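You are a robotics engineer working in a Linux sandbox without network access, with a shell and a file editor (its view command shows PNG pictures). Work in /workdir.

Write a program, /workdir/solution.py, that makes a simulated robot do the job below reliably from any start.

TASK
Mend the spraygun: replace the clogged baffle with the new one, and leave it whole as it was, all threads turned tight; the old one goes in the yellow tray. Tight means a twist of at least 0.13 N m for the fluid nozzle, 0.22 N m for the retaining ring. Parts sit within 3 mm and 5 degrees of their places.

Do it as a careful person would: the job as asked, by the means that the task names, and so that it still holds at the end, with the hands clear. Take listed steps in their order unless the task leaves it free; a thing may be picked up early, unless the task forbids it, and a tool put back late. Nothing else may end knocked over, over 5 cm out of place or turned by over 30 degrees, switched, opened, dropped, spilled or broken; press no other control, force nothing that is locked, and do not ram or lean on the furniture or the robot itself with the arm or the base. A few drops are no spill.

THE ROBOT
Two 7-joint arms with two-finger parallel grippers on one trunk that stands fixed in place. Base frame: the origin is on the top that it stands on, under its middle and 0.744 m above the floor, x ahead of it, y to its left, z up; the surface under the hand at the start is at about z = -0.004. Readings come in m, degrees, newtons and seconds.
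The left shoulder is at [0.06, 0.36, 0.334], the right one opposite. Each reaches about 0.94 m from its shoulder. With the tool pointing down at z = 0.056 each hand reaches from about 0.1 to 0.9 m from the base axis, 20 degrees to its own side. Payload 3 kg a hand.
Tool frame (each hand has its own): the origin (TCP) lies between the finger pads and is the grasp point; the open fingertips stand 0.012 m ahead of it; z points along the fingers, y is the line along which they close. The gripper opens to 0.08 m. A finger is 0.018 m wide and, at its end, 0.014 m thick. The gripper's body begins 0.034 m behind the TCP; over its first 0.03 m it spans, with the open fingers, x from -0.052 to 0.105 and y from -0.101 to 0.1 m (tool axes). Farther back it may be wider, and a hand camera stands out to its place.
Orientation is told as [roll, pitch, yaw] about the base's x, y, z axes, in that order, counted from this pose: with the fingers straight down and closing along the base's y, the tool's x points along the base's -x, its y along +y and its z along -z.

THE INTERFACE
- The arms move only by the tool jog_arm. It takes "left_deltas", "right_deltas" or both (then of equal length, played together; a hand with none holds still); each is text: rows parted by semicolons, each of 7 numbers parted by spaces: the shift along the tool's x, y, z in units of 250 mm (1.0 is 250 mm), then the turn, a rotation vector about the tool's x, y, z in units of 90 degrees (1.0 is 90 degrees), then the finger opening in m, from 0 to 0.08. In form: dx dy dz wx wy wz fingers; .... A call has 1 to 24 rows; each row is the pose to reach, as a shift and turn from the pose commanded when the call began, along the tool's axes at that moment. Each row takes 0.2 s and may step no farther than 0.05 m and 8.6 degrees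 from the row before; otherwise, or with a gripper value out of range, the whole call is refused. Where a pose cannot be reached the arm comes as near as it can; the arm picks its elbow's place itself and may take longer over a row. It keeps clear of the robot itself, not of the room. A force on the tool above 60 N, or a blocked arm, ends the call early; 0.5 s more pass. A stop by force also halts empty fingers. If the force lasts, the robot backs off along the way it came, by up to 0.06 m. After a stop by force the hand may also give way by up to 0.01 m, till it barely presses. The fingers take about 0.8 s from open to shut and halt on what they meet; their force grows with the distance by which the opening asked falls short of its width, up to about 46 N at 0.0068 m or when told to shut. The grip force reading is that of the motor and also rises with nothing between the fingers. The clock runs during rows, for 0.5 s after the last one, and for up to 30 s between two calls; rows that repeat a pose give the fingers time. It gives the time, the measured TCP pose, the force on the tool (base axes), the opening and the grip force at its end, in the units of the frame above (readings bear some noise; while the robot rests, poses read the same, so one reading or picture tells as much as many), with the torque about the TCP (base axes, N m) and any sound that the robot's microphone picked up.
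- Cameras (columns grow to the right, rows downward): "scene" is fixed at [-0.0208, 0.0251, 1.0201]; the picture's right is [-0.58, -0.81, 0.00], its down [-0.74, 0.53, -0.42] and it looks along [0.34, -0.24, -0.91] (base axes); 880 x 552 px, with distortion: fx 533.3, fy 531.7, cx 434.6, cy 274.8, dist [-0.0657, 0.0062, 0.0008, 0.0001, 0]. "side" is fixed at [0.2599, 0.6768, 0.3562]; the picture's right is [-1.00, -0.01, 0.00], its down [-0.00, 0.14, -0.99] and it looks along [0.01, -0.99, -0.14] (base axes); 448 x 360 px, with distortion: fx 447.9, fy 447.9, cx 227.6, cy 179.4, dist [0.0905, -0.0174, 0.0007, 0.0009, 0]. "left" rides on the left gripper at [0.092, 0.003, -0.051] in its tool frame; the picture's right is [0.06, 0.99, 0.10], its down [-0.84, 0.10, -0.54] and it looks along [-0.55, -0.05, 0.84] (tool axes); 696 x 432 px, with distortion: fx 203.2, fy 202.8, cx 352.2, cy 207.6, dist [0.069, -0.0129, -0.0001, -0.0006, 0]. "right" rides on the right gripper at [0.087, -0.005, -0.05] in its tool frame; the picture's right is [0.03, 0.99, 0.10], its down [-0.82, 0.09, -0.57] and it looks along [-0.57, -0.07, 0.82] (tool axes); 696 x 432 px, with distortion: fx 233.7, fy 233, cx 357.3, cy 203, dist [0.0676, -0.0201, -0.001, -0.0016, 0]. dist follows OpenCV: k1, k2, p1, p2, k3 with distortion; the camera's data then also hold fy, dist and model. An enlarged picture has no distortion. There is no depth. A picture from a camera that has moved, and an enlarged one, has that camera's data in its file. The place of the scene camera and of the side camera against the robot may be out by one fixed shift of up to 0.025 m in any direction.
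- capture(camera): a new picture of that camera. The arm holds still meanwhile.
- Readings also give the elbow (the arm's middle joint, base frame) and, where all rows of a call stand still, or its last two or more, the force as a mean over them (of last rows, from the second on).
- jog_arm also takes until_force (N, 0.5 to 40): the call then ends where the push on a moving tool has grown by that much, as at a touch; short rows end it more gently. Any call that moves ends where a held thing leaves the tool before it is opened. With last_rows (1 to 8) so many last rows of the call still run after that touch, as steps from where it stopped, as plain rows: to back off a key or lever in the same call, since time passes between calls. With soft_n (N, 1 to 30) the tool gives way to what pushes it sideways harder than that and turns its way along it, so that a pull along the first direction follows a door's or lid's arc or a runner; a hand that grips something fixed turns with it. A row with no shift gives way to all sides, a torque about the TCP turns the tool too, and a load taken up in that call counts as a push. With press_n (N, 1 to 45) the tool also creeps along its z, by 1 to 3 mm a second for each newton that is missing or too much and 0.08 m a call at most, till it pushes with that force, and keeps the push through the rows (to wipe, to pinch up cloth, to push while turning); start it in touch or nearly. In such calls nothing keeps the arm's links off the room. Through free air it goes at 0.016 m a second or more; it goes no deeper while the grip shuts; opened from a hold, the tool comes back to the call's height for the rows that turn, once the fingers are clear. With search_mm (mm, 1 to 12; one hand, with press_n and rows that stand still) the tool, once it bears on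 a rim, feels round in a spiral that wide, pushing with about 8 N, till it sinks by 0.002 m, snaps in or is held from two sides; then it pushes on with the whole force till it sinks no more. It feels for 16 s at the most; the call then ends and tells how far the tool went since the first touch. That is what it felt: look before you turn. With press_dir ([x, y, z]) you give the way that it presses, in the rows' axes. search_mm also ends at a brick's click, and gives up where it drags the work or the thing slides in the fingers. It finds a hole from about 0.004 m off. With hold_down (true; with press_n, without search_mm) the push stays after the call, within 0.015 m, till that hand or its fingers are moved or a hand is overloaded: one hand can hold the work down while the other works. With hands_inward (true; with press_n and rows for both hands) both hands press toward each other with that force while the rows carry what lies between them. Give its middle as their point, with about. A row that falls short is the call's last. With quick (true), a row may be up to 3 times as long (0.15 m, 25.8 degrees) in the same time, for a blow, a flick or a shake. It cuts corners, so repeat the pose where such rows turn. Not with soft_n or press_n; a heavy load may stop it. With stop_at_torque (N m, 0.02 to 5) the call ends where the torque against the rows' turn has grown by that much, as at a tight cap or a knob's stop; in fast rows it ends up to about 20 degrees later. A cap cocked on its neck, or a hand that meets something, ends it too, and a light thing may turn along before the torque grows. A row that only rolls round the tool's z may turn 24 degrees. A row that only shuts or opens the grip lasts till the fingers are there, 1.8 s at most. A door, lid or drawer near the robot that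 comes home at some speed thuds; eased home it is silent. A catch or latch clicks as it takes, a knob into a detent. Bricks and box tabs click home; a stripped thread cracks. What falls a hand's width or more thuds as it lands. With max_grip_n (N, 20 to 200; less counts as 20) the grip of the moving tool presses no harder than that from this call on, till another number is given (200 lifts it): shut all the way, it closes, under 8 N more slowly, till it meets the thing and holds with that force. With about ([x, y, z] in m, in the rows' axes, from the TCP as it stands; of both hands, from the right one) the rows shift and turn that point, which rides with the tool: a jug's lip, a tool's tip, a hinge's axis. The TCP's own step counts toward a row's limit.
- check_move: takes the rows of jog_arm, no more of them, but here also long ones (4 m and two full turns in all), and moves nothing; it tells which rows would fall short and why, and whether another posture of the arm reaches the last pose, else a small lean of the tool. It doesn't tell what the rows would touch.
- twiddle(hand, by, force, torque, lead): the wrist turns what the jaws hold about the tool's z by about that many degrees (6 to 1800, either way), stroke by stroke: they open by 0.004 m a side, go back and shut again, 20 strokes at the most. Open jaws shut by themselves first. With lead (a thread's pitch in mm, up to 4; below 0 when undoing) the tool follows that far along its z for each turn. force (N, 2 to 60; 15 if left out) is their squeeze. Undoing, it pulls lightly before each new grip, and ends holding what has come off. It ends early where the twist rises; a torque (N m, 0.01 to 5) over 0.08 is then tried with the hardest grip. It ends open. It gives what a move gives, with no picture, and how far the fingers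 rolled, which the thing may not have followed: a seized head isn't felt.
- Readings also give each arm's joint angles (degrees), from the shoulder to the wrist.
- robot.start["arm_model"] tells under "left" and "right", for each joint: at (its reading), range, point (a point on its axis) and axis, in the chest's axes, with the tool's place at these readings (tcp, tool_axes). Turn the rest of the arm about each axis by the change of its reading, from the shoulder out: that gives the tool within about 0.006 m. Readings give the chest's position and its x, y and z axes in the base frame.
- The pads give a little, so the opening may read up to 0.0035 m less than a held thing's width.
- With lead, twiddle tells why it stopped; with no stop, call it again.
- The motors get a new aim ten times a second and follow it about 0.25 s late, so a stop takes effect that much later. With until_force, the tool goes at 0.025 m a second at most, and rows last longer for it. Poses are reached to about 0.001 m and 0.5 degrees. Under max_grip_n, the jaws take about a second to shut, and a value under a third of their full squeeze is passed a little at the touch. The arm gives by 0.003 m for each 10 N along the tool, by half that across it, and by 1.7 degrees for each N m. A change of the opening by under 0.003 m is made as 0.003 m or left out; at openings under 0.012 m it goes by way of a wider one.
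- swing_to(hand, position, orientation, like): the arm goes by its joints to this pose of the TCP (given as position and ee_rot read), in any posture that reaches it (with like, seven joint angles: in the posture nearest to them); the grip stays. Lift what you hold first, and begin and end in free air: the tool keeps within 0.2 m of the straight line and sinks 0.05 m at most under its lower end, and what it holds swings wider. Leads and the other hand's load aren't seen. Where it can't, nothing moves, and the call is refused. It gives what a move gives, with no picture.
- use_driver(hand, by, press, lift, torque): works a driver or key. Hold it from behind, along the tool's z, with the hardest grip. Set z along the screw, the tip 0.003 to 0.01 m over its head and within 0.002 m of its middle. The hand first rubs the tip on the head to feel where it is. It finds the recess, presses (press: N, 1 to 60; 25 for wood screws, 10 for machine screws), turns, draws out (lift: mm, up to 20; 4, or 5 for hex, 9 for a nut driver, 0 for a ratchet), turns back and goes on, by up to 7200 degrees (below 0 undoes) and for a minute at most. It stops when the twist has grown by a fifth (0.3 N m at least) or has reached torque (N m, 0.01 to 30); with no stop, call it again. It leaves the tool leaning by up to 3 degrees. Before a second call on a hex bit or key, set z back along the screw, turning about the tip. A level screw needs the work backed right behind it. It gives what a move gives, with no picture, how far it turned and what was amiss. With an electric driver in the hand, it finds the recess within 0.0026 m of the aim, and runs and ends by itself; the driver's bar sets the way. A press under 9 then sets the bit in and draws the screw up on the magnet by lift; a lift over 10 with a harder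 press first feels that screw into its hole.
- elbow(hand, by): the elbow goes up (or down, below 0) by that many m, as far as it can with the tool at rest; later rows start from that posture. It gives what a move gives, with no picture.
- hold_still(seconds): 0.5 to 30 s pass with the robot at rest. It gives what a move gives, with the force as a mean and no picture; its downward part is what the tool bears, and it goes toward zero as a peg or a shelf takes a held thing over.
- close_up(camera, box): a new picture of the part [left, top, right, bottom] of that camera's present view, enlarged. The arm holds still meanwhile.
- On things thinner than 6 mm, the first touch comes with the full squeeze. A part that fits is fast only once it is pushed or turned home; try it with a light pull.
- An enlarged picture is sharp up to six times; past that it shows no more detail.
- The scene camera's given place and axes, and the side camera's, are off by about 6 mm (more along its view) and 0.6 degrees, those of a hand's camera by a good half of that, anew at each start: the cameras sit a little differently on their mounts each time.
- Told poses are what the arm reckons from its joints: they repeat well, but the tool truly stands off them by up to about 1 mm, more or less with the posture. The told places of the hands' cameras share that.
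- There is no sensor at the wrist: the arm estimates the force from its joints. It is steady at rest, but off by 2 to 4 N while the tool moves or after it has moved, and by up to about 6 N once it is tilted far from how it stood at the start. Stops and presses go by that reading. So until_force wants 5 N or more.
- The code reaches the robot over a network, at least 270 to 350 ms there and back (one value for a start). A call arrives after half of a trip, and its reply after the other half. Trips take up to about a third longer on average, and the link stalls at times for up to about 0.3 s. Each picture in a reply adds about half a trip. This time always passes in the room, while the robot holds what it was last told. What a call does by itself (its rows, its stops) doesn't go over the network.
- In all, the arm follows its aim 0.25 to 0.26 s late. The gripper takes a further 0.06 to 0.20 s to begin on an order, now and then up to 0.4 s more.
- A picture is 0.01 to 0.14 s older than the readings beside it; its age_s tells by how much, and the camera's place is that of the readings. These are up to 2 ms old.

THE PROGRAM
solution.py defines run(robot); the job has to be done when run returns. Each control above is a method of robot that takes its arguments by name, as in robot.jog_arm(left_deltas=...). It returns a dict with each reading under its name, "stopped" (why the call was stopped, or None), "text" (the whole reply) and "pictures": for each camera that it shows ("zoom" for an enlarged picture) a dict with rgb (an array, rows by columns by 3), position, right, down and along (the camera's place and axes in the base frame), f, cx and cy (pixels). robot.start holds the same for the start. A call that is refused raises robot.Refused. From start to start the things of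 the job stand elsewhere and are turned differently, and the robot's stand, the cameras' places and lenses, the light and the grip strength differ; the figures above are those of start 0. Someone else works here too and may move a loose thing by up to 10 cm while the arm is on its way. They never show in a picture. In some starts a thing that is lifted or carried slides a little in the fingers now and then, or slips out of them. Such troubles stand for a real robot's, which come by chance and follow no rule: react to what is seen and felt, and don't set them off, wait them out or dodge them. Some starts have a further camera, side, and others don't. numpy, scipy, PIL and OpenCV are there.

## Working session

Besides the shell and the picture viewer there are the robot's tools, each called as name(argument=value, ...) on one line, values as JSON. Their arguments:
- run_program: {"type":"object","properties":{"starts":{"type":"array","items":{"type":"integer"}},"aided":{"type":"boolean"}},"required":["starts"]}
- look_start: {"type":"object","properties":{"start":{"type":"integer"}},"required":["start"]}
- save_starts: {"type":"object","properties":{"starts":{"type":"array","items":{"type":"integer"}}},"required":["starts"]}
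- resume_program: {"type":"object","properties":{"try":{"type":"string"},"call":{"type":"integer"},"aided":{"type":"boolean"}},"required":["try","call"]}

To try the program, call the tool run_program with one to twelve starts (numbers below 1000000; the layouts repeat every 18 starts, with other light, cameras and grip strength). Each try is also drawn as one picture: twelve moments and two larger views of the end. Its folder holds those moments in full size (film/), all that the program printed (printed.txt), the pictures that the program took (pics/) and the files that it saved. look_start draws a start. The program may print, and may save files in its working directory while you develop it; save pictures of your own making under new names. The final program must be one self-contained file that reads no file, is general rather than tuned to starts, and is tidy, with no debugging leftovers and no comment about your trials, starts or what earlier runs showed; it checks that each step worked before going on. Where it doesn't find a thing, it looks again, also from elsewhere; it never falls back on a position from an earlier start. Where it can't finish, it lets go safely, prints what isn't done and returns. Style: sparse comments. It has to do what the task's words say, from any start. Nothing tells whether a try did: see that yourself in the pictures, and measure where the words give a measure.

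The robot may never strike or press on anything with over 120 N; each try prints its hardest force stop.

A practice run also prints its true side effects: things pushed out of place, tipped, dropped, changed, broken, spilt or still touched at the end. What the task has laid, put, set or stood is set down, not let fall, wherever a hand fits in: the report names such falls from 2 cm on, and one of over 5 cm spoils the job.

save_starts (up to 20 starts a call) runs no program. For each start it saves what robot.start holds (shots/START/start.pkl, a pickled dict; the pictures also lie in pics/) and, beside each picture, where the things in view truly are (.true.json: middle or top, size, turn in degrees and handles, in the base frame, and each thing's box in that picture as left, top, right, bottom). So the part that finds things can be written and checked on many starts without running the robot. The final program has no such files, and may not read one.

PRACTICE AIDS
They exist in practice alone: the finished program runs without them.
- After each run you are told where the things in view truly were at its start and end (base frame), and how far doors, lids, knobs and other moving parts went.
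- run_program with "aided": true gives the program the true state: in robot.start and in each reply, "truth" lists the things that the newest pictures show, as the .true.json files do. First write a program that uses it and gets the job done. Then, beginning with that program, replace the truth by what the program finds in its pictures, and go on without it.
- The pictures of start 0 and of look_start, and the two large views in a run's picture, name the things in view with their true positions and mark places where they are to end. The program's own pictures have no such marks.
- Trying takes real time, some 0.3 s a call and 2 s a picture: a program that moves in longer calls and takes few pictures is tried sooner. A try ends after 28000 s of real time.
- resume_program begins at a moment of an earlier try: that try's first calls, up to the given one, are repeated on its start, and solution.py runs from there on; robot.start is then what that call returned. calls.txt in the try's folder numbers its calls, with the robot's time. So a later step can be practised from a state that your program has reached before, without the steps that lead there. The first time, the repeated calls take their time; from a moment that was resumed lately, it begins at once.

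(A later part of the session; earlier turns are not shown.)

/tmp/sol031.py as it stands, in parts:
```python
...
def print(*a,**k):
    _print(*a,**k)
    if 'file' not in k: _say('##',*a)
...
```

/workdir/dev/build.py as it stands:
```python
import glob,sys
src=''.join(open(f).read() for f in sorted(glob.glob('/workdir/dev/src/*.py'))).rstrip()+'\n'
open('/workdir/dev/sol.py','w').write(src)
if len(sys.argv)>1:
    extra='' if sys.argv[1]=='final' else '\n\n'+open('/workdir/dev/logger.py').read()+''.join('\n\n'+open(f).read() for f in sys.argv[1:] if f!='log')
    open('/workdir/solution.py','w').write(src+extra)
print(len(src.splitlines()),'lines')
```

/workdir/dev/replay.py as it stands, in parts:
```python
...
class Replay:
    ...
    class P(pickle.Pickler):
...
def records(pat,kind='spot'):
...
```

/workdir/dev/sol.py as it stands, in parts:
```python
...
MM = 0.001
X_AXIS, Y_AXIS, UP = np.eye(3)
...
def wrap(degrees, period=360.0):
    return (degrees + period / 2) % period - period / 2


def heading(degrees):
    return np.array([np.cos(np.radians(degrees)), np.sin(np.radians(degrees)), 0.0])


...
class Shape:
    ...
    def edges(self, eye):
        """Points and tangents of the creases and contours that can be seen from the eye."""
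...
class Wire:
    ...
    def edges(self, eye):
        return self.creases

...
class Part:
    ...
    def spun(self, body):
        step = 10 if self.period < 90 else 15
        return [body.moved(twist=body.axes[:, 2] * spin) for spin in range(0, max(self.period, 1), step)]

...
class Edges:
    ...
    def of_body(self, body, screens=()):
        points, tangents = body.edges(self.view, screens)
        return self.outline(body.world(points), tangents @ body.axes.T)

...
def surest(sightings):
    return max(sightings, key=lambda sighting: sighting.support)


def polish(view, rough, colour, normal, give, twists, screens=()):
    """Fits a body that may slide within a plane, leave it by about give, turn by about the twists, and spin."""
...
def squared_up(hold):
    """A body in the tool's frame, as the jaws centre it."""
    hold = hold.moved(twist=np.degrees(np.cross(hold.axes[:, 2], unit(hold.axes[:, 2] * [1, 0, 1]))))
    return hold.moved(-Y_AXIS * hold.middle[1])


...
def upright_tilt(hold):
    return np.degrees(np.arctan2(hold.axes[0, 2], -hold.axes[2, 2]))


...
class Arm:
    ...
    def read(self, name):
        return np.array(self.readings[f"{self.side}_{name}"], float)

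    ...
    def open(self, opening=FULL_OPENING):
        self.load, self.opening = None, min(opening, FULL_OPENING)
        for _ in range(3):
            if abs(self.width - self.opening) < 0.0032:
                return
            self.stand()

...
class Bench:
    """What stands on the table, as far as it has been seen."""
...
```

View /tmp/m.png

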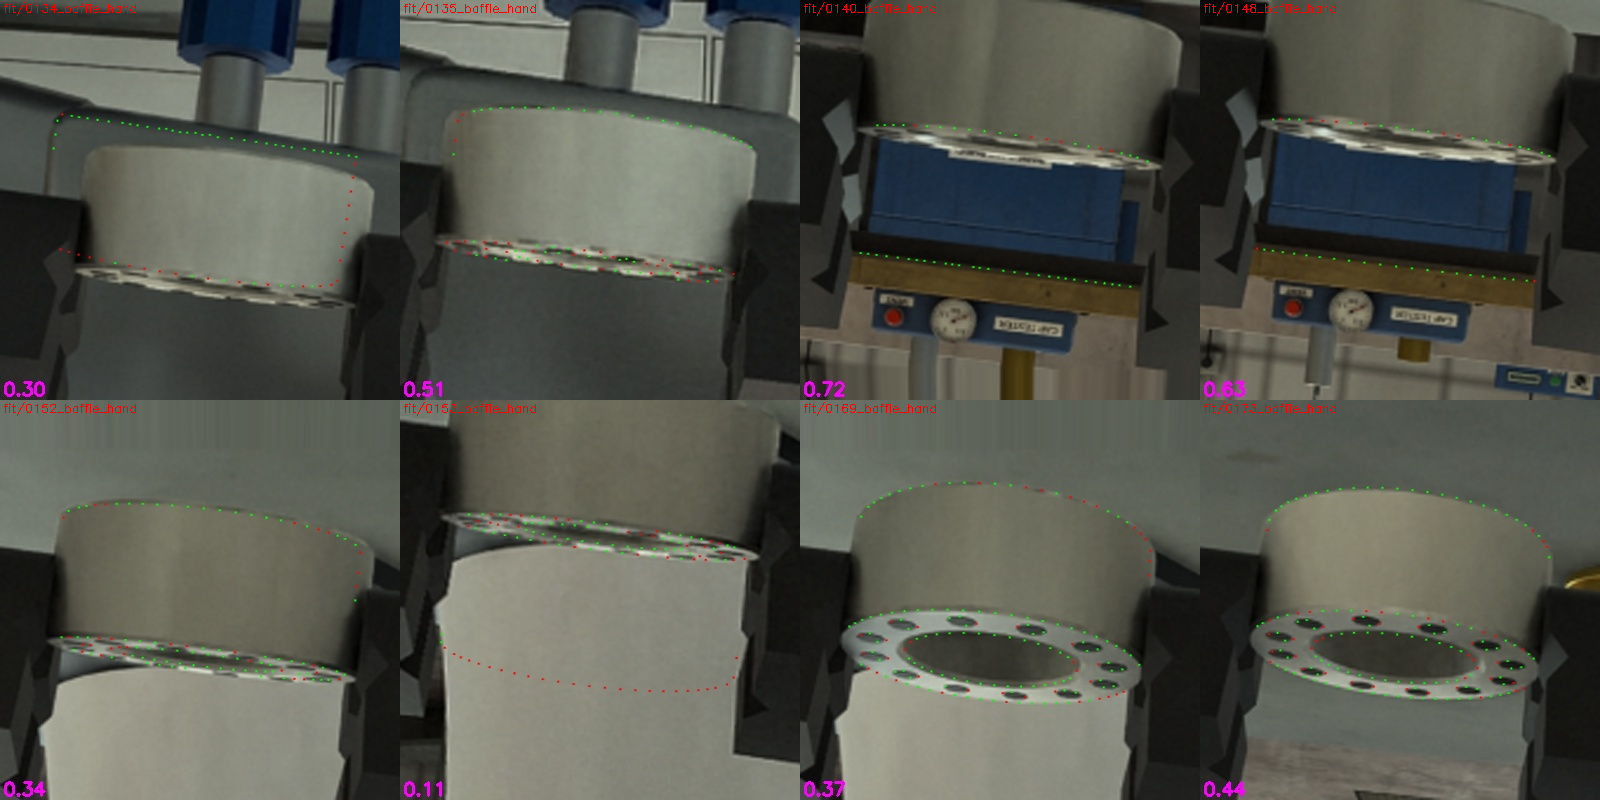

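View /workdir/runs/046_start95/film.png

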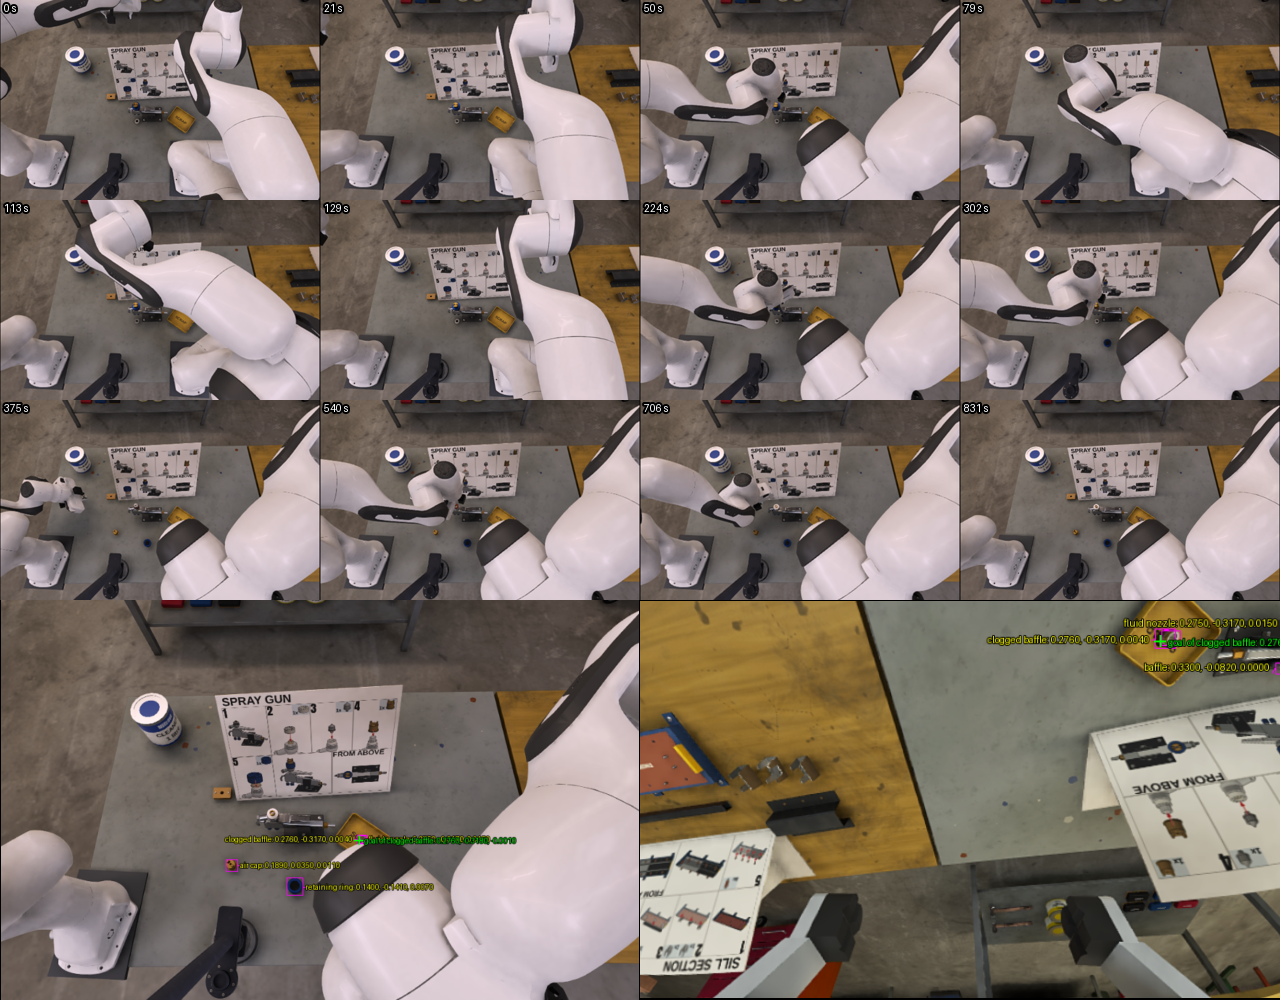

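```bash
cd /workdir && cat > /tmp/t40.py <<'E'
import glob,re,numpy as np
rows=[]
for f in sorted(glob.glob('runs/03[5-9]_*/debug.txt')+glob.glob('runs/04*/debug.txt')):
    last=None; L=open(f).read().split('\n')
    for i,l in enumerate(L):
        m=re.match(r'\[(\d+)\] sight_in_hand (\w+) sup (\S+) o \[(.*?)\] d \[(.*?)\] lean (\S+)',l)
        if m:
            o=np.array(m[4].split(),float); d=np.array(m[5].split(),float); last=(m[1],m[2],float(m[3]),o-d,float(m[6]))
        m=re.match(r'\[(\d+)\] look_in_hand => o \[(.*?)\] lean (\S+)',l)
        if m and last:
            o=np.array(m[2].split(),float); mv=o-last[3]
            nxt=next((x for x in L[i:i+14] if ' lower ' in x or '##' in x),'')
            rows.append((np.linalg.norm(mv),f[5:-10],last[0],last[1],last[2],mv.round(1),m[3],nxt[:70]))
print(len(rows),np.percentile([r[0] for r in rows],[50,90,95,99]))
for r in sorted(rows,key=lambda r:-r[0])[:45]: print('%.1f'%r[0],*r[1:])
E
python3 /tmp/t40.py; sed -n 362,423p dev/src/g_job.py; ls data | head -30; ls runs/04[0-6]*/log.pkl | wc -l; cat dev/replay.py | head -40
```

```text
1147 [0.51961524 1.46082072 2.90654263 4.35898137]
12.7 046_start59 140 baffle 0.72 [-11.4  -0.1  -5.6] -27.4 [146] lower Elsewhere False off [ 0.5  1.  12.8] [317.  166.1   2.3  9
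10.3 040_start163 84 ring 0.67 [-0.7  0.1 10.3] 0.3 [93] lower OnTable True off [ 0.  -0.2  0.5] [ 296.6   32.5   35.4 -10
10.1 046_start59 169 baffle 0.37 [8.  0.2 6.2] -15.3 [177] lower OnTable True off [ 0.5  0.5 -0.4] [322.3 179.   12.4 180. 
9.5 040_start166 169 nozzle 0.46 [ 4.7  0.1 -8.2] 0.3 [186] lower InRest False off [1.5 2.4 5.8] [ 350.  -154.3    7.3   45.
9.3 040_start167 142 baffle 0.35 [ 8.4  0.  -4. ] -42.3 [142] ## the new baffle has turned in the fingers; trying again
6.7 042_start176 171 baffle 0.62 [1.6 0.8 6.5] -26.7 [175] lower InTray True off [0.3 0.1 0.2] [ 243.3 -320.2   20.   180. 
5.8 042_start180 193 baffle 0.45 [5.7 0.4 0.7] -39.8 [193] ## the new baffle has turned in the fingers; trying again
5.4 040_start170 141 nozzle 0.5 [-0.9  0.   5.3] 0.5 [145] lower InRest True off [ 0.7 -0.3 -0.6] [399.8  65.7  29.2 -90.  
5.1 040_start164 222 baffle 0.64 [-2.9 -0.2  4.2] -0.2 [231] lower InTray True off [ 0.  -0.4  0.1] [ 133.6 -122.2   17.  -12
5.1 040_start170 85 ring 0.6 [-0.1 -0.   5.1] -0.5 [94] lower OnTable True off [ 0.2 -0.2  1.2] [294.2 101.9  21.9 -90.  
4.8 039_start151 192 baffle 0.63 [-3.4  0.2  3.4] 22.1 [201] lower InTray True off [-0.4 -0.2 -0.9] [  53.5 -163.9   19.8 -25
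4.4 039_start151 165 nozzle 0.63 [ 3.7  0.  -2.4] 66.9 [174] lower InRest True off [ 1.2 -0.4 -0.6] [ 342.1  154.    27.4 -18
4.3 046_start203 202 baffle 0.66 [-3.4 -0.4  2.6] 12.2 [210] lower InTray True off [ 0.8  0.4 -0.8] [ 276.1 -320.1   16.1 -25
4.3 035_start115 219 baffle 0.62 [-3.3  0.2  2.7] 21.6 [228] lower InTray True off [ 0.  -0.2 -1.5] [  55.4 -160.2   19.6 -25
4.3 042_start174 168 baffle 0.57 [-3.3  0.1  2.7] -27.8 [186] lower InTray True off [-0.3  0.4 -0.5] [  32.  -172.4   17.   31
4.2 042_start180 197 baffle 0.56 [-4.2  0.  -0.2] -22.1 [197] ## the new baffle has turned in the fingers; trying again
4.2 037_start128 162 baffle 0.61 [-2.8  0.3  3.1] -0.5 [170] lower InTray True off [ 0.4  0.4 -0.7] [ 133.1 -123.6   14.7 -12
4.1 042_start180 194 baffle 0.48 [-4.  -0.2  0.9] -37.4 [197] ## the new baffle has turned in the fingers; trying again
4.0 039_start159 198 baffle 0.7 [-3.  -0.1  2.7] -18.0 [211] lower OnGun True off [-1.1 -2.  -3.8] [ 169.8   18.9  167.1 -120
4.0 035_start123 172 baffle 0.62 [-3.  -0.   2.6] -10.2 [181] lower InTray True off [ 0.2 -0.2 -1.4] [ 222.2 -282.5   17.  -12
3.9 039_start159 150 nozzle 0.53 [0.  0.4 3.9] 1.0 [154] lower InRest True off [ 0.5 -0.  -0.9] [264.5 182.7  33.2 120.  
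3.9 040_start169 204 baffle 0.7 [-3.   0.2  2.5] 21.1 [212] lower InTray True off [ 0.3 -0.  -2.6] [  54.2 -163.8   20.4  12
3.9 042_start182 169 baffle 0.67 [-3.  -0.2  2.5] 10.6 [179] lower InTray True off [ 0.1 -0.5 -1.4] [ 132.8 -120.3   16.  -12
3.9 040_start170 165 baffle 0.58 [-3.1  0.   2.3] 0.1 [174] lower InTray True off [-0.2 -0.5 -0.5] [ 115.2 -160.1   12.2 -12
3.8 035_start120 172 baffle 0.52 [-2.9  0.2  2.4] -17.5 [184] lower InTray True off [-0.2 -0.2 -2.7] [  40.5 -136.4   25.5   9
3.7 037_start132 196 baffle 0.62 [-2.7 -0.1  2.6] -10.2 [207] lower InTray True off [-0.   0.   0.2] [156.1 219.1  12.5 120.  
3.7 040_start166 257 baffle 0.64 [-2.7  0.   2.6] 9.3 [265] lower InTray True off [ 0.6  0.3 -0.8] [ 463.6 -291.3   11.4   6
3.7 035_start111 164 baffle 0.61 [-3.   0.1  2.1] -10.5 [173] lower InTray True off [ 0.6 -0.8 -1.2] [ 253.5 -295.5   19.3 -10
3.6 046_start59 419 ring 0.56 [0.9 0.  3.5] -0.7 [423] lower OnGun True off [-0.4  0.3  1.2] [297.1 -80.7 159.4  90.   
3.6 042_start179 167 baffle 0.6 [-2.5 -0.2  2.6] -0.1 [177] lower InTray True off [ 0.  -0.4 -0.4] [ 308.6 -279.8   13.8 -10
3.6 039_start161 164 baffle 0.6 [-3.   0.4  1.9] -0.2 [174] lower InTray True off [-0.4 -0.5 -1.3] [ 308.8 -274.9   13.6 -10
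3.6 037_start135 179 baffle 0.62 [-2.2  0.2  2.8] -10.3 [190] lower InTray True off [ 0.6 -0.6 -1. ] [  80.8 -168.3   12.1 -15
3.5 040_start165 189 baffle 0.63 [-3.   0.4  1.7] -10.4 [192] ## the clogged baffle slipped out of the fingers; trying again
3.4 039_start156 182 baffle 0.73 [-2.8 -0.2  2. ] 31.3 [192] lower InTray True off [ 0.6 -0.5 -1. ] [  37.5 -171.4   19.8   3
3.4 035_start108 190 baffle 0.58 [-2.1  0.3  2.7] -27.9 [203] lower OnGun True off [-1.  -2.8 -1.4] [ 300.5   29.8  152.8 -105
3.4 037_start137 167 baffle 0.61 [-2.8  0.   1.9] -0.6 [176] lower InTray True off [ 0.4 -0.5 -0.2] [479.4 152.5  11.1 -75.  
3.4 040_start168 195 baffle 0.57 [-2.9  0.2  1.7] -10.1 [198] ## the clogged baffle slipped out of the fingers; trying again
3.3 040_start167 203 baffle 0.59 [-2.6  0.2  2.1] 10.6 [212] lower InTray True off [ 0.2 -0.5 -1.5] [ 278.4 -323.7   16.  -25
3.3 043_start120 186 baffle 0.58 [-2.6  0.4  2. ] -0.3 [196] lower OnTable True off [ 0.3  0.3 -0.9] [172.6  92.7  13.9 255. 
3.2 035_start113 199 baffle 0.65 [-3.  -0.1  1.2] 11.3 [203] lower InTray True off [ 0.1 -0.4 -1.8] [ 278.2 -321.3   17.  -25
3.2 039_start154 205 baffle 0.63 [-2.8  0.1  1.6] 8.9 [209] lower InTray True off [ 0.   1.  -1.1] [185.4 128.2  13.   75.  
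3.2 037_start134 179 baffle 0.62 [-2.6  0.   1.9] -0.4 [190] lower InTray True off [-0.2 -0.1 -1.4] [ 115.9 -158.6   13.9 -13
3.2 035_start122 167 baffle 0.61 [-2.4 -0.1  2.1] -10.5 [178] lower InTray True off [ 0.4 -0.1 -0.9] [ 236.7 -292.5   14.2 -10
3.2 042_start175 173 baffle 0.64 [-2.2  0.2  2.3] 9.3 [181] lower InTray True off [ 0.6  0.8 -0.1] [ 347.1 -321.4   19.1   6
3.1 046_start59 229 baffle 0.6 [-2.5  0.   1.9] -10.2 [237] lower InTray True off [-0.1 -0.5 -1.3] [ 279.1 -310.5   15.7  -7

    leans, depth, slack = (0, -8, 8, -16, 16), 0.01, 0.003

    def __init__(self, eyes, rest, cost=0):
        super().__init__(eyes, eyes.bench.nozzle, cost)
        self.rest = rest

    def neighbours(self):
        return [self.rest]

    def points(self, arm):
        body = self.rest.body
        return [body.on_axis(body.shape.high)] if body and body.lean < 10 and not self.bench.on_gun(body) else []

    def confirm(self, arm, point):
        if not self.eyes.look_at(self.rest, arm):
            self.rest.body = None

    def holds(self, body):
        bench = self.bench
        return not bench.on_gun(body) and (self.rest is bench.new or bench.new not in bench.stacked(self.part))


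class OnGun(Place):
    leans, slack = (0,), 0.0018

    def __init__(self, eyes, part, cost=0):
        super().__init__(eyes, part, cost)
        self.start = (part.thread.length if part.thread else 0) * self.bench.scale * MM
        tops = [NECK_SHAPE.high] + [other.seat + other.shape.high for other in self.neighbours() if other is not part]
        self.depth = (max(tops) - part.seat) * self.bench.scale * MM - self.start

    def neighbours(self):
        return self.bench.fitted()

    def points(self, arm):
        return [self.bench.seat(self.part, arm.gun).on_axis(self.part.foot) + UP * self.start] if arm.gun else []

    def yaws(self, hold, tilt):
        if self.part is not self.bench.cap:
            return YAWS
        yaw = self.bench.head.body.yaw - bearing(tool_axes(make_pose(UP, 0, tilt)) @ hold.axes[:, 0])
        return [yaw]

    def way(self, pose):
        return way_to(pose, max(self.depth + 0.02, 0.05), 0.015)

    def confirm(self, arm, point):
        pass

    def holds(self, body):
        off = body.origin - self.bench.seat(self.part, self.eyes.hands.working.gun).origin
        turned = abs(self.bench.cap_turn(body)) * (self.part is self.bench.cap)
        return np.hypot(*off[:2]) < 0.0025 and -0.002 < off[2] < self.start + 0.002 and body.lean < 6 and turned < 3


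# ---------------------------------------------------------------- the job

CAP_OVER_RING = 13.0
Grasp = namedtuple("Grasp", "cost arm way short")
Setting = namedtuple("Setting", "cost way place point")

030_start0.pkl
030_start1.pkl
030_start10.pkl
030_start11.pkl
030_start13.pkl
030_start15.pkl
030_start2.pkl
030_start5.pkl
030_start6.pkl
030_start7.pkl
030_start8.pkl
030_start9.pkl
031_start0.pkl
031_start10.pkl
031_start12.pkl
031_start16.pkl
031_start17.pkl
031_start3.pkl
031_start4.pkl
031_start6.pkl
035_start108.pkl
035_start111.pkl
035_start113.pkl
035_start114.pkl
035_start115.pkl
035_start118.pkl
035_start120.pkl
035_start121.pkl
035_start122.pkl
035_start123.pkl
36
"""Replays a logged run with its own solution.py and dumps the inputs of the vision calls to data/RUN.pkl"""
import sys,types,copy,io; sys.path.insert(0,'/workdir/dev')
from rd import *
SH=['NECK_SHAPE','BAFFLE_SHAPE','NOZZLE_SHAPE','CAP_SHAPE','RING_SHAPE','BLOCK_SHAPE']
class Done(BaseException): pass
class Replay:
    class Refused(Exception): pass
    def __init__(s,folder): s.f=open(folder+'/log.pkl','rb'); s.start=dec(pickle.load(s.f)[2]); s.n=0; s.truth={}
    def __getattr__(s,name):
        def call(**kw):
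            while True:
                try: n,k,r=pickle.load(s.f)
                except EOFError: raise Done
                if n!='note': break
            s.n+=1
            if n!=name: print('diverged at',s.n,n,name); raise Done
            if n=='jog_arm':
                at=s.f.tell()
                try: n2,k2,r2=pickle.load(s.f)
                except EOFError: k2={}
                if any(isinstance(v,str) and v=='0 0 0 0 0 0 0' for v in k2.values()): s.n+=1; r=dict(r2,stopped='the held thing left the tool')
                else: s.f.seek(at)
            if s.n>int(sys.argv[3]) if len(sys.argv)>3 else 0: raise Done
            if isinstance(r,str): raise s.Refused(r)
            s.truth.update({t['name']:t for t in r.get('truth') or []})
            return dec(r)
        return call
def dump(folder):
    m=types.ModuleType('sol'); sys.modules['sol']=m
    exec(open(folder+'/solution.py').read().split('import pickle as _pickle')[0],m.__dict__); m.print=lambda *a:None
    R=Replay(folder); out=open('/workdir/data/'+folder.split('/')[-1]+'.pkl','wb'); ids={id(getattr(m,k)):k for k in SH}
    class P(pickle.Pickler):
        def persistent_id(s,o):
            if isinstance(o,np.ndarray) and o.dtype==np.uint8 and o.ndim==3: return cv2.imencode('.png',o)[1].tobytes()
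            return ids.get(id(o))
    J=m.Job(R); ids[id(J.bench.head.shape)]='head'; m.Job=lambda r:J
    spot=m.spot
    def sp(*a):
        r=spot(*a); fr=sys._getframe(1); part=fr.f_locals.get('part')
        P(out).dump(dict(kind='spot',n=R.n,who=fr.f_code.co_name,part=part and part.name,args=a,support=r.support,body=r.body,prior=part and (part.body or part.hold),truth=dict(R.truth))); return r
```

```bash
cd /workdir && sed -n 40,80p dev/replay.py; ls data | tr '\n' ' '; df -h . | tail -1; du -sh runs data; cat dev/mk.sh; cat dev/stuck.py; ls dev
```

```text
        P(out).dump(dict(kind='spot',n=R.n,who=fr.f_code.co_name,part=part and part.name,args=a,support=r.support,body=r.body,prior=part and (part.body or part.hold),truth=dict(R.truth))); return r
    m.spot=sp
    sv=m.Eyes.survey
    def survey(s,*a):
        v=sv(s,*a)
        if s.bench.ring.body or s.bench.cap.body: P(out).dump(dict(kind='survey',n=R.n,views=v,bench=s.bench,truth=dict(R.truth)))
        return v
    m.Eyes.survey=survey
    try: m.run(R)
    except Done: pass
def records(pat,kind='spot'):
    import sol; head=sol.Bench().head.shape
    class U(pickle.Unpickler):
        def persistent_load(s,k): return cv2.imdecode(np.frombuffer(k,np.uint8),1) if isinstance(k,bytes) else head if k=='head' else getattr(sol,k)
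    for p in sorted(glob.glob('/workdir/data/'+pat+'.pkl')):
        f=open(p,'rb')
        while True:
            try: r=U(f).load()
            except EOFError: break
            if r['kind']==kind: yield dict(r,run=p.split('/')[-1][:-4].replace('start',''))
if __name__=='__main__':
    for n in eval(sys.argv[1]): dump('/workdir/runs/%s_start%d'%(sys.argv[2],n))
030_start0.pkl 030_start1.pkl 030_start10.pkl 030_start11.pkl 030_start13.pkl 030_start15.pkl 030_start2.pkl 030_start5.pkl 030_start6.pkl 030_start7.pkl 030_start8.pkl 030_start9.pkl 031_start0.pkl 031_start10.pkl 031_start12.pkl 031_start16.pkl 031_start17.pkl 031_start3.pkl 031_start4.pkl 031_start6.pkl 035_start108.pkl 035_start111.pkl 035_start113.pkl 035_start114.pkl 035_start115.pkl 035_start118.pkl 035_start120.pkl 035_start121.pkl 035_start122.pkl 035_start123.pkl 035_start124.pkl 035_start125.pkl 037_start114.pkl 037_start115.pkl 037_start127.pkl 037_start128.pkl 037_start130.pkl 037_start132.pkl 037_start134.pkl 037_start135.pkl 037_start136.pkl 037_start137.pkl 037_start144.pkl 037_start149.pkl 039_start150.pkl 039_start151.pkl 039_start152.pkl 039_start153.pkl 039_start154.pkl 039_start157.pkl 039_start160.pkl 040_start162.pkl 040_start163.pkl 040_start164.pkl 040_start165.pkl 040_start166.pkl 040_start167.pkl 040_start169.pkl 040_start170.pkl 040_start172.pkl 042_start176.pkl 042_start177.pkl 042_start178.pkl 042_start179.pkl 042_start180.pkl 042_start181.pkl 042_start182.pkl 042_start183.pkl 042_start184.pkl 042_start185.pkl looks.bin /dev/vda        252G   17G   65G  21% /
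13G	runs
2.1G	data
#!/bin/bash
# usage: mk.sh script "list" [args]  -> runs on two cpus
export OMP_NUM_THREADS=1 OPENBLAS_NUM_THREADS=1; cd /workdir/dev; python3 build.py >/dev/null
s=$1; l=$2; shift; shift
timeout ${TO:-560} python3 $s "list($l)[0::2]" "$@" > /tmp/m0.txt 2>&1 &
timeout ${TO:-560} python3 $s "list($l)[1::2]" "$@" > /tmp/m1.txt 2>&1; wait; cat /tmp/m0.txt /tmp/m1.txt
import sys; sys.path.insert(0,'/workdir/dev')
from mock import *; from t_move import moved
REAL={-1:(7,'new',(.086,-.2385),0),-2:(3,'old',(.275,-.127),0),-3:(9,'new',(.104,.028),0),-4:(10,'nozzle',(.098,-.281),95)}
def case(k):
    """k<0 real, k<1000 moved baffle, else dropped part"""
    if 0<=k<1000: R,J,B=moved(k); part=B.new; b=part.body
    elif k<0:
        n,name,xy,lean=REAL[k]; R,J,B=make(n); part=getattr(B,name)
        if k==-1: B.tray=Solid([.054,-.161,B.table+.012],TRAY_SIZE/2,turn(UP*16),.012,wall=.006)
        b=[b for b in part.resting(B.floor(np.array([*xy,0])),B.scale) if abs(b.lean-lean)<1][0]
    else:
        rng=np.random.default_rng(k); R,J,B=make(k%18); name=['ring','cap','nozzle','old','new','nozzle'][k//18%6]; part=getattr(B,name)
        lean=rng.choice(part.leans,p={'ring':[.5,.3,.2],'cap':[.3,.5,.15,.05],'nozzle':[.6,.35,.05]}.get(name,[.8,.2]))
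        while True:
            p=B.gun.origin+[*rng.normal(0,.09,2),0]; c=[b for b in part.resting(B.floor(p),B.scale) if abs(b.lean-lean)<1]; b=c[rng.integers(len(c))]
            if p[0]>-.01 and min(s.distance(b.world(b.shape.skin)+UP*.001).min() for s in B.solids([part])+MAST+PEDESTALS)>0: break
    for q in (B.ring,B.cap,B.nozzle,B.old): q.body=None
    part.body=R.true[part]=b
    return R,J,B,part
def free(J,q): return bool(J.grasps(q,TILTS) or J.grasps(q,TILTS,anyhow=True))
def where(B,q):
    p=q.body.middle; near={k:round(min(s.distance(p) for s in v)*1000) for k,v in dict(gun=B.gun_solids()[1:],mast=MAST,ped=PEDESTALS,tray=[B.tray],easel=B.easel,tin=B.tins).items()}
    return q.name[-6:],round(q.body.lean),(p[:2]*1000).round(),B.gun.local(p)[:2].round(),{k:v for k,v in near.items() if v<90}
if __name__=='__main__':
    if sys.argv[2]=='find':
        print([k for k in eval(sys.argv[1]) if not (lambda R,J,B,q:free(J,q))(*case(k))])
    else:
      good=0
      for k in eval(sys.argv[1]):
        R,J,B,q=case(k); w=where(B,q); log=[]; t=time.process_time(); ok=False
        for i in range(4):
            P=J.drags(q)
            if not P: break
            c,arm,way=min(P,key=lambda p:p[0]); d=way[4][:3]-way[2][:3]; q.body=q.body.moved(d)
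            log.append('%d@%d/%d'%(np.linalg.norm(d)*1000,wrap(way[2][3]-bearing(d)),way[2][4]))
            if free(J,q): ok=True; break
        good+=ok
        print(k,'ok' if ok else 'STUCK',*(() if ok else w),*log,'%.0fs'%(time.process_time()-t),flush=True)
      print('freed',good)
__pycache__
build.py
cal1.py
cal2.py
calls.py
checks.py
collect1.py
collect2.py
collect3.py
curve.py
debug.py
drop.py
ed.py
firm.py
gauge.py
ikfit.py
joints.py
lib.py
logger.py
looks.py
mk.sh
mock.py
mont.py
pr.sh
probe.py
rd.py
replay.py
selffit.py
shapefit.py
showspot.py
slips.py
sol.py
src
src_v1
src_v2
src_v3
src_v4
src_v5
src_v6
src_v7
src_v8
stuck.py
stuck.txt
t_absent.py
t_dragsim.py
t_drop.py
t_escape.py
t_escape2.py
t_feat.py
t_grasp.py
t_hand.py
t_loose.py
t_move.py
t_noz.py
t_places.py
t_push.py
t_rake.py
t_rake2.py
t_survey.py
truths.pkl
tw.py
tw2.py
yaw.py
```

```bash
cd /workdir/dev && cat t_hand.py; ./mk.sh replay.py "[59,77,95,203]" 046; ls -la ../data/046*
```

```text
import sys,types; sys.path.insert(0,'/workdir/dev')
from replay import *; import sol; from sol import *
B=Bench(); NS=types.SimpleNamespace
names={p.name:p for p in B.parts}
for n in eval(sys.argv[1]):
  out=[]
  for r in records('%s_start%d'%(sys.argv[2],n)):
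    if 'hand' not in r['who']: continue
    a=r['args']; P=names[r['part']]; P.hold=r['prior']; P.hold.shape=P.shape
    w=a[7][1].centre[1]*2 if 0 else (abs(a[7][0].centre[1])-.007)*2
    arm=NS(load=P,width=w,carried=lambda h:h,camera=NS(in_tool_frame=lambda v:v,close_up=lambda *x:a[0]))
    s=Eyes.sight_in_hand(None,arm,.01); d=(s.body.origin-P.hold.origin)*1000; dl=wrap(upright_tilt(s.body)-upright_tilt(P.hold))
    if s.support<.45 or np.abs(d).max()>1.5 or abs(dl)>4: out.append('  %d %s %.2f %s %.1f'%(r['n'],P.name,s.support,d.round(1),dl))
  print(n,*out,sep='\n',flush=True)
-rw-r--r-- 1 agent agent 34692574 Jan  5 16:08 ../data/046_start203.pkl
-rw-r--r-- 1 agent agent 35199862 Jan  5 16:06 ../data/046_start59.pkl
-rw-r--r-- 1 agent agent 32684378 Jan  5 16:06 ../data/046_start77.pkl
-rw-r--r-- 1 agent agent 31025787 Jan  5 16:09 ../data/046_start95.pkl
```

```bash
cd /workdir/dev && cat > t_hand2.py <<'E'
import sys,types; sys.path.insert(0,'/workdir/dev')
from replay import *; import sol; from sol import *
B=Bench(); NS=types.SimpleNamespace
names={p.name:p for p in B.parts}
RUNS=sorted(p.split('/')[-1][:-4] for p in glob.glob('/workdir/data/0[34]*.pkl') if p.split('/')[-1][:3] in ('039','040','042','046'))
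def weak(s,f):
    uv,n=s.edges.of_body(s.body,f); c=np.array([heading(a)[:2] for a in range(0,360,30)]).T
    return len(uv),((n@c)**4).sum(0).min()
for n in eval(sys.argv[1]):
  if n>=len(RUNS): break
  for r in records(RUNS[n]):
    if 'hand' not in r['who']: continue
    a=r['args']; P=names[r['part']]; P.hold=r['prior']; P.hold.shape=P.shape; view,fingers,colour=a[0],a[7],a[2]
    b=r['body']; b.shape=P.shape
    slid=polish(view,squared_up(b),colour,Y_AXIS,.5*MM,(.3,4,1),fingers)
    kept=surest([polish(view,h,colour,X_AXIS,.1*MM,(.3,1,1),fingers) for h in (P.spun(P.hold) if P.thread else [P.hold])])
    d=(slid.body.middle-kept.body.middle)*1000
    print(r['run'],r['n'],P.name[:3],'lean %.0f'%upright_tilt(P.hold),'kept %.2f %d %.1f'%(kept.support,*weak(kept,fingers)),'slid %.2f %d %.1f'%(slid.support,*weak(slid,fingers)),'d %.1f %.1f %.1f dl %.0f'%(*d,wrap(upright_tilt(slid.body)-upright_tilt(P.hold))),flush=True)
E
./mk.sh t_hand2.py "range(30)" > /tmp/hand.txt; wc -l /tmp/hand.txt; awk '$11>$7+0.06 && $11>0.3' /tmp/hand.txt; echo; echo edge-on; awk '($3=="new"||$3=="clo") && $5<-22' /tmp/hand.txt | head -50; grep -n "^SEEN\|CLEAR =" src/*.py
```

```text
342 /tmp/hand.txt
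039_150 201 clo lean -10 kept 0.45 170 18.1 slid 0.55 174 20.4 d -2.5 -0.4 1.5 dl 0
039_154 205 clo lean 8 kept 0.54 197 40.2 slid 0.62 201 44.2 d -2.7 -0.1 1.5 dl 1
039_160 168 clo lean -11 kept 0.47 186 34.1 slid 0.61 191 38.9 d -2.6 -0.2 1.7 dl 0
040_163 84 ret lean 0 kept 0.17 341 76.7 slid 0.67 350 95.5 d -0.6 0.0 10.6 dl 0
040_165 189 clo lean -10 kept 0.50 158 10.5 slid 0.63 160 12.1 d -3.0 0.3 1.9 dl -0
040_167 137 new lean -28 kept 0.23 106 2.8 slid 0.46 93 4.7 d -1.6 -0.1 1.5 dl -2
040_167 142 new lean -30 kept 0.37 92 3.7 slid 0.44 61 7.1 d 7.6 -0.1 -2.7 dl -12
040_167 203 clo lean 10 kept 0.50 201 47.4 slid 0.58 203 50.1 d -2.5 -0.1 1.5 dl 1
040_170 85 ret lean 0 kept 0.20 345 90.6 slid 0.60 350 97.0 d -0.3 -0.0 5.6 dl -0
040_170 141 flu lean 1 kept 0.16 165 55.8 slid 0.51 172 61.5 d -1.0 0.8 4.0 dl -0
040_170 165 clo lean -1 kept 0.50 189 41.9 slid 0.57 193 45.5 d -3.0 0.2 1.6 dl 1
046_203 202 clo lean 9 kept 0.55 197 46.9 slid 0.63 202 53.4 d -3.0 -0.3 1.9 dl 3
039_151 165 flu lean 69 kept 0.41 118 39.1 slid 0.59 116 37.3 d 3.4 0.1 -1.7 dl -2
039_151 192 clo lean 18 kept 0.49 202 53.6 slid 0.62 205 57.7 d -3.0 -0.1 1.5 dl 4
039_151 219 new lean -25 kept 0.18 106 1.5 slid 0.33 111 2.5 d -1.6 0.3 1.1 dl -1
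039_153 169 clo lean 19 kept 0.60 203 51.9 slid 0.71 205 55.3 d -2.0 -0.0 1.1 dl 3
039_157 170 clo lean 9 kept 0.51 199 47.1 slid 0.60 203 50.8 d -2.3 -0.2 1.3 dl 0
040_164 222 clo lean -2 kept 0.14 173 21.8 slid 0.63 186 33.0 d -2.7 0.0 4.6 dl 2
040_166 88 ret lean -0 kept 0.19 349 97.4 slid 0.56 358 104.5 d -1.1 0.2 -2.1 dl 0
040_166 169 flu lean -2 kept 0.18 181 63.5 slid 0.45 188 65.8 d 5.1 0.4 -7.2 dl 2
040_166 257 clo lean 8 kept 0.50 200 43.9 slid 0.64 203 48.2 d -2.5 -0.0 1.5 dl 2
040_169 204 clo lean 18 kept 0.56 202 48.3 slid 0.69 203 51.1 d -2.7 0.3 1.3 dl 3
046_59 135 new lean -28 kept 0.22 86 1.3 slid 0.33 87 1.3 d -0.3 -0.0 0.3 dl -1
046_59 140 new lean -28 kept 0.42 89 1.6 slid 0.69 46 0.0 d -11.4 -0.0 -5.0 dl 0
046_59 169 new lean -27 kept 0.01 46 0.0 slid 0.43 156 13.3 d 9.0 -0.5 5.2 dl 12
046_59 229 clo lean -11 kept 0.52 174 28.5 slid 0.60 181 33.5 d -2.4 -0.2 1.8 dl 0
046_59 419 ret lean 0 kept 0.30 328 72.4 slid 0.55 334 83.4 d 0.7 -0.1 2.5 dl -1
046_95 196 clo lean -11 kept 0.50 163 14.8 slid 0.60 168 18.7 d -2.7 -0.1 1.7 dl 0

edge-on
039_150 142 new lean -28 kept 0.59 88 1.8 slid 0.23 65 6.0 d 5.8 0.6 -2.2 dl -10
039_150 146 new lean -28 kept 0.51 88 3.6 slid 0.50 88 5.4 d -3.1 0.3 2.0 dl -0
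040_167 137 new lean -28 kept 0.23 106 2.8 slid 0.46 93 4.7 d -1.6 -0.1 1.5 dl -2
040_167 142 new lean -30 kept 0.37 92 3.7 slid 0.44 61 7.1 d 7.6 -0.1 -2.7 dl -12
040_167 143 new lean -42 kept 0.50 66 10.6 slid 0.52 70 12.5 d 2.9 0.4 -2.6 dl -1
040_167 147 new lean -42 kept 0.53 66 10.5 slid 0.43 74 14.6 d 4.4 0.3 -0.8 dl -1
046_203 137 new lean -29 kept 0.54 91 3.2 slid 0.12 57 4.0 d 4.6 0.4 -1.1 dl -11
046_203 142 new lean -29 kept 0.31 87 0.2 slid 0.18 91 2.8 d -3.1 -0.2 2.6 dl 0
046_203 143 new lean -29 kept 0.52 86 0.2 slid 0.16 62 10.0 d -22.9 -0.5 -7.9 dl 1
046_77 134 new lean -28 kept 0.63 92 4.9 slid 0.46 94 5.9 d -1.5 -0.3 1.1 dl -1
046_77 139 new lean -29 kept 0.57 83 6.1 slid 0.50 65 6.1 d -1.0 -0.2 1.0 dl -2
039_151 219 new lean -25 kept 0.18 106 1.5 slid 0.33 111 2.5 d -1.6 0.3 1.1 dl -1
039_151 220 new lean -25 kept 0.39 107 2.4 slid 0.29 112 3.9 d -1.6 0.3 1.1 dl -1
039_151 223 new lean -25 kept 0.36 112 3.6 slid 0.21 132 7.3 d -3.7 -0.2 2.6 dl 0
040_164 248 new lean -30 kept 0.10 56 1.5 slid 0.10 70 11.7 d 3.0 0.5 8.8 dl -13
040_164 249 new lean -30 kept 0.36 66 9.4 slid 0.28 118 19.1 d 5.8 -1.4 14.5 dl -5
040_169 236 new lean -25 kept 0.42 139 5.7 slid 0.01 61 1.9 d 1.2 0.3 1.2 dl -11
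046_59 134 new lean -28 kept 0.30 84 1.2 slid 0.25 61 8.1 d 6.7 -0.3 -1.5 dl -11
046_59 135 new lean -28 kept 0.22 86 1.3 slid 0.33 87 1.3 d -0.3 -0.0 0.3 dl -1
046_59 140 new lean -28 kept 0.42 89 1.6 slid 0.69 46 0.0 d -11.4 -0.0 -5.0 dl 0
046_59 148 new lean -27 kept 0.66 46 0.1 slid 0.65 48 0.1 d 2.5 0.3 -1.7 dl -0
046_59 152 new lean -27 kept 0.00 46 0.1 slid 0.18 94 3.1 d 7.1 0.0 7.9 dl -1
046_59 153 new lean -27 kept 0.01 46 0.1 slid 0.01 100 2.5 d -3.0 0.3 2.1 dl -9
046_59 169 new lean -27 kept 0.01 46 0.0 slid 0.43 156 13.3 d 9.0 -0.5 5.2 dl 12
046_95 139 new lean -31 kept 0.51 103 8.5 slid 0.53 92 7.1 d -0.0 0.0 0.1 dl -2
046_95 144 new lean -32 kept 0.56 97 6.2 slid 0.58 94 6.6 d -0.1 -0.1 0.1 dl -1
src/d_arm.py:67:KEPT_CLEAR = [Solid.post((0.06, y, 0.04), 0.099, 0.37) for y in (0.36, -0.36)]
```

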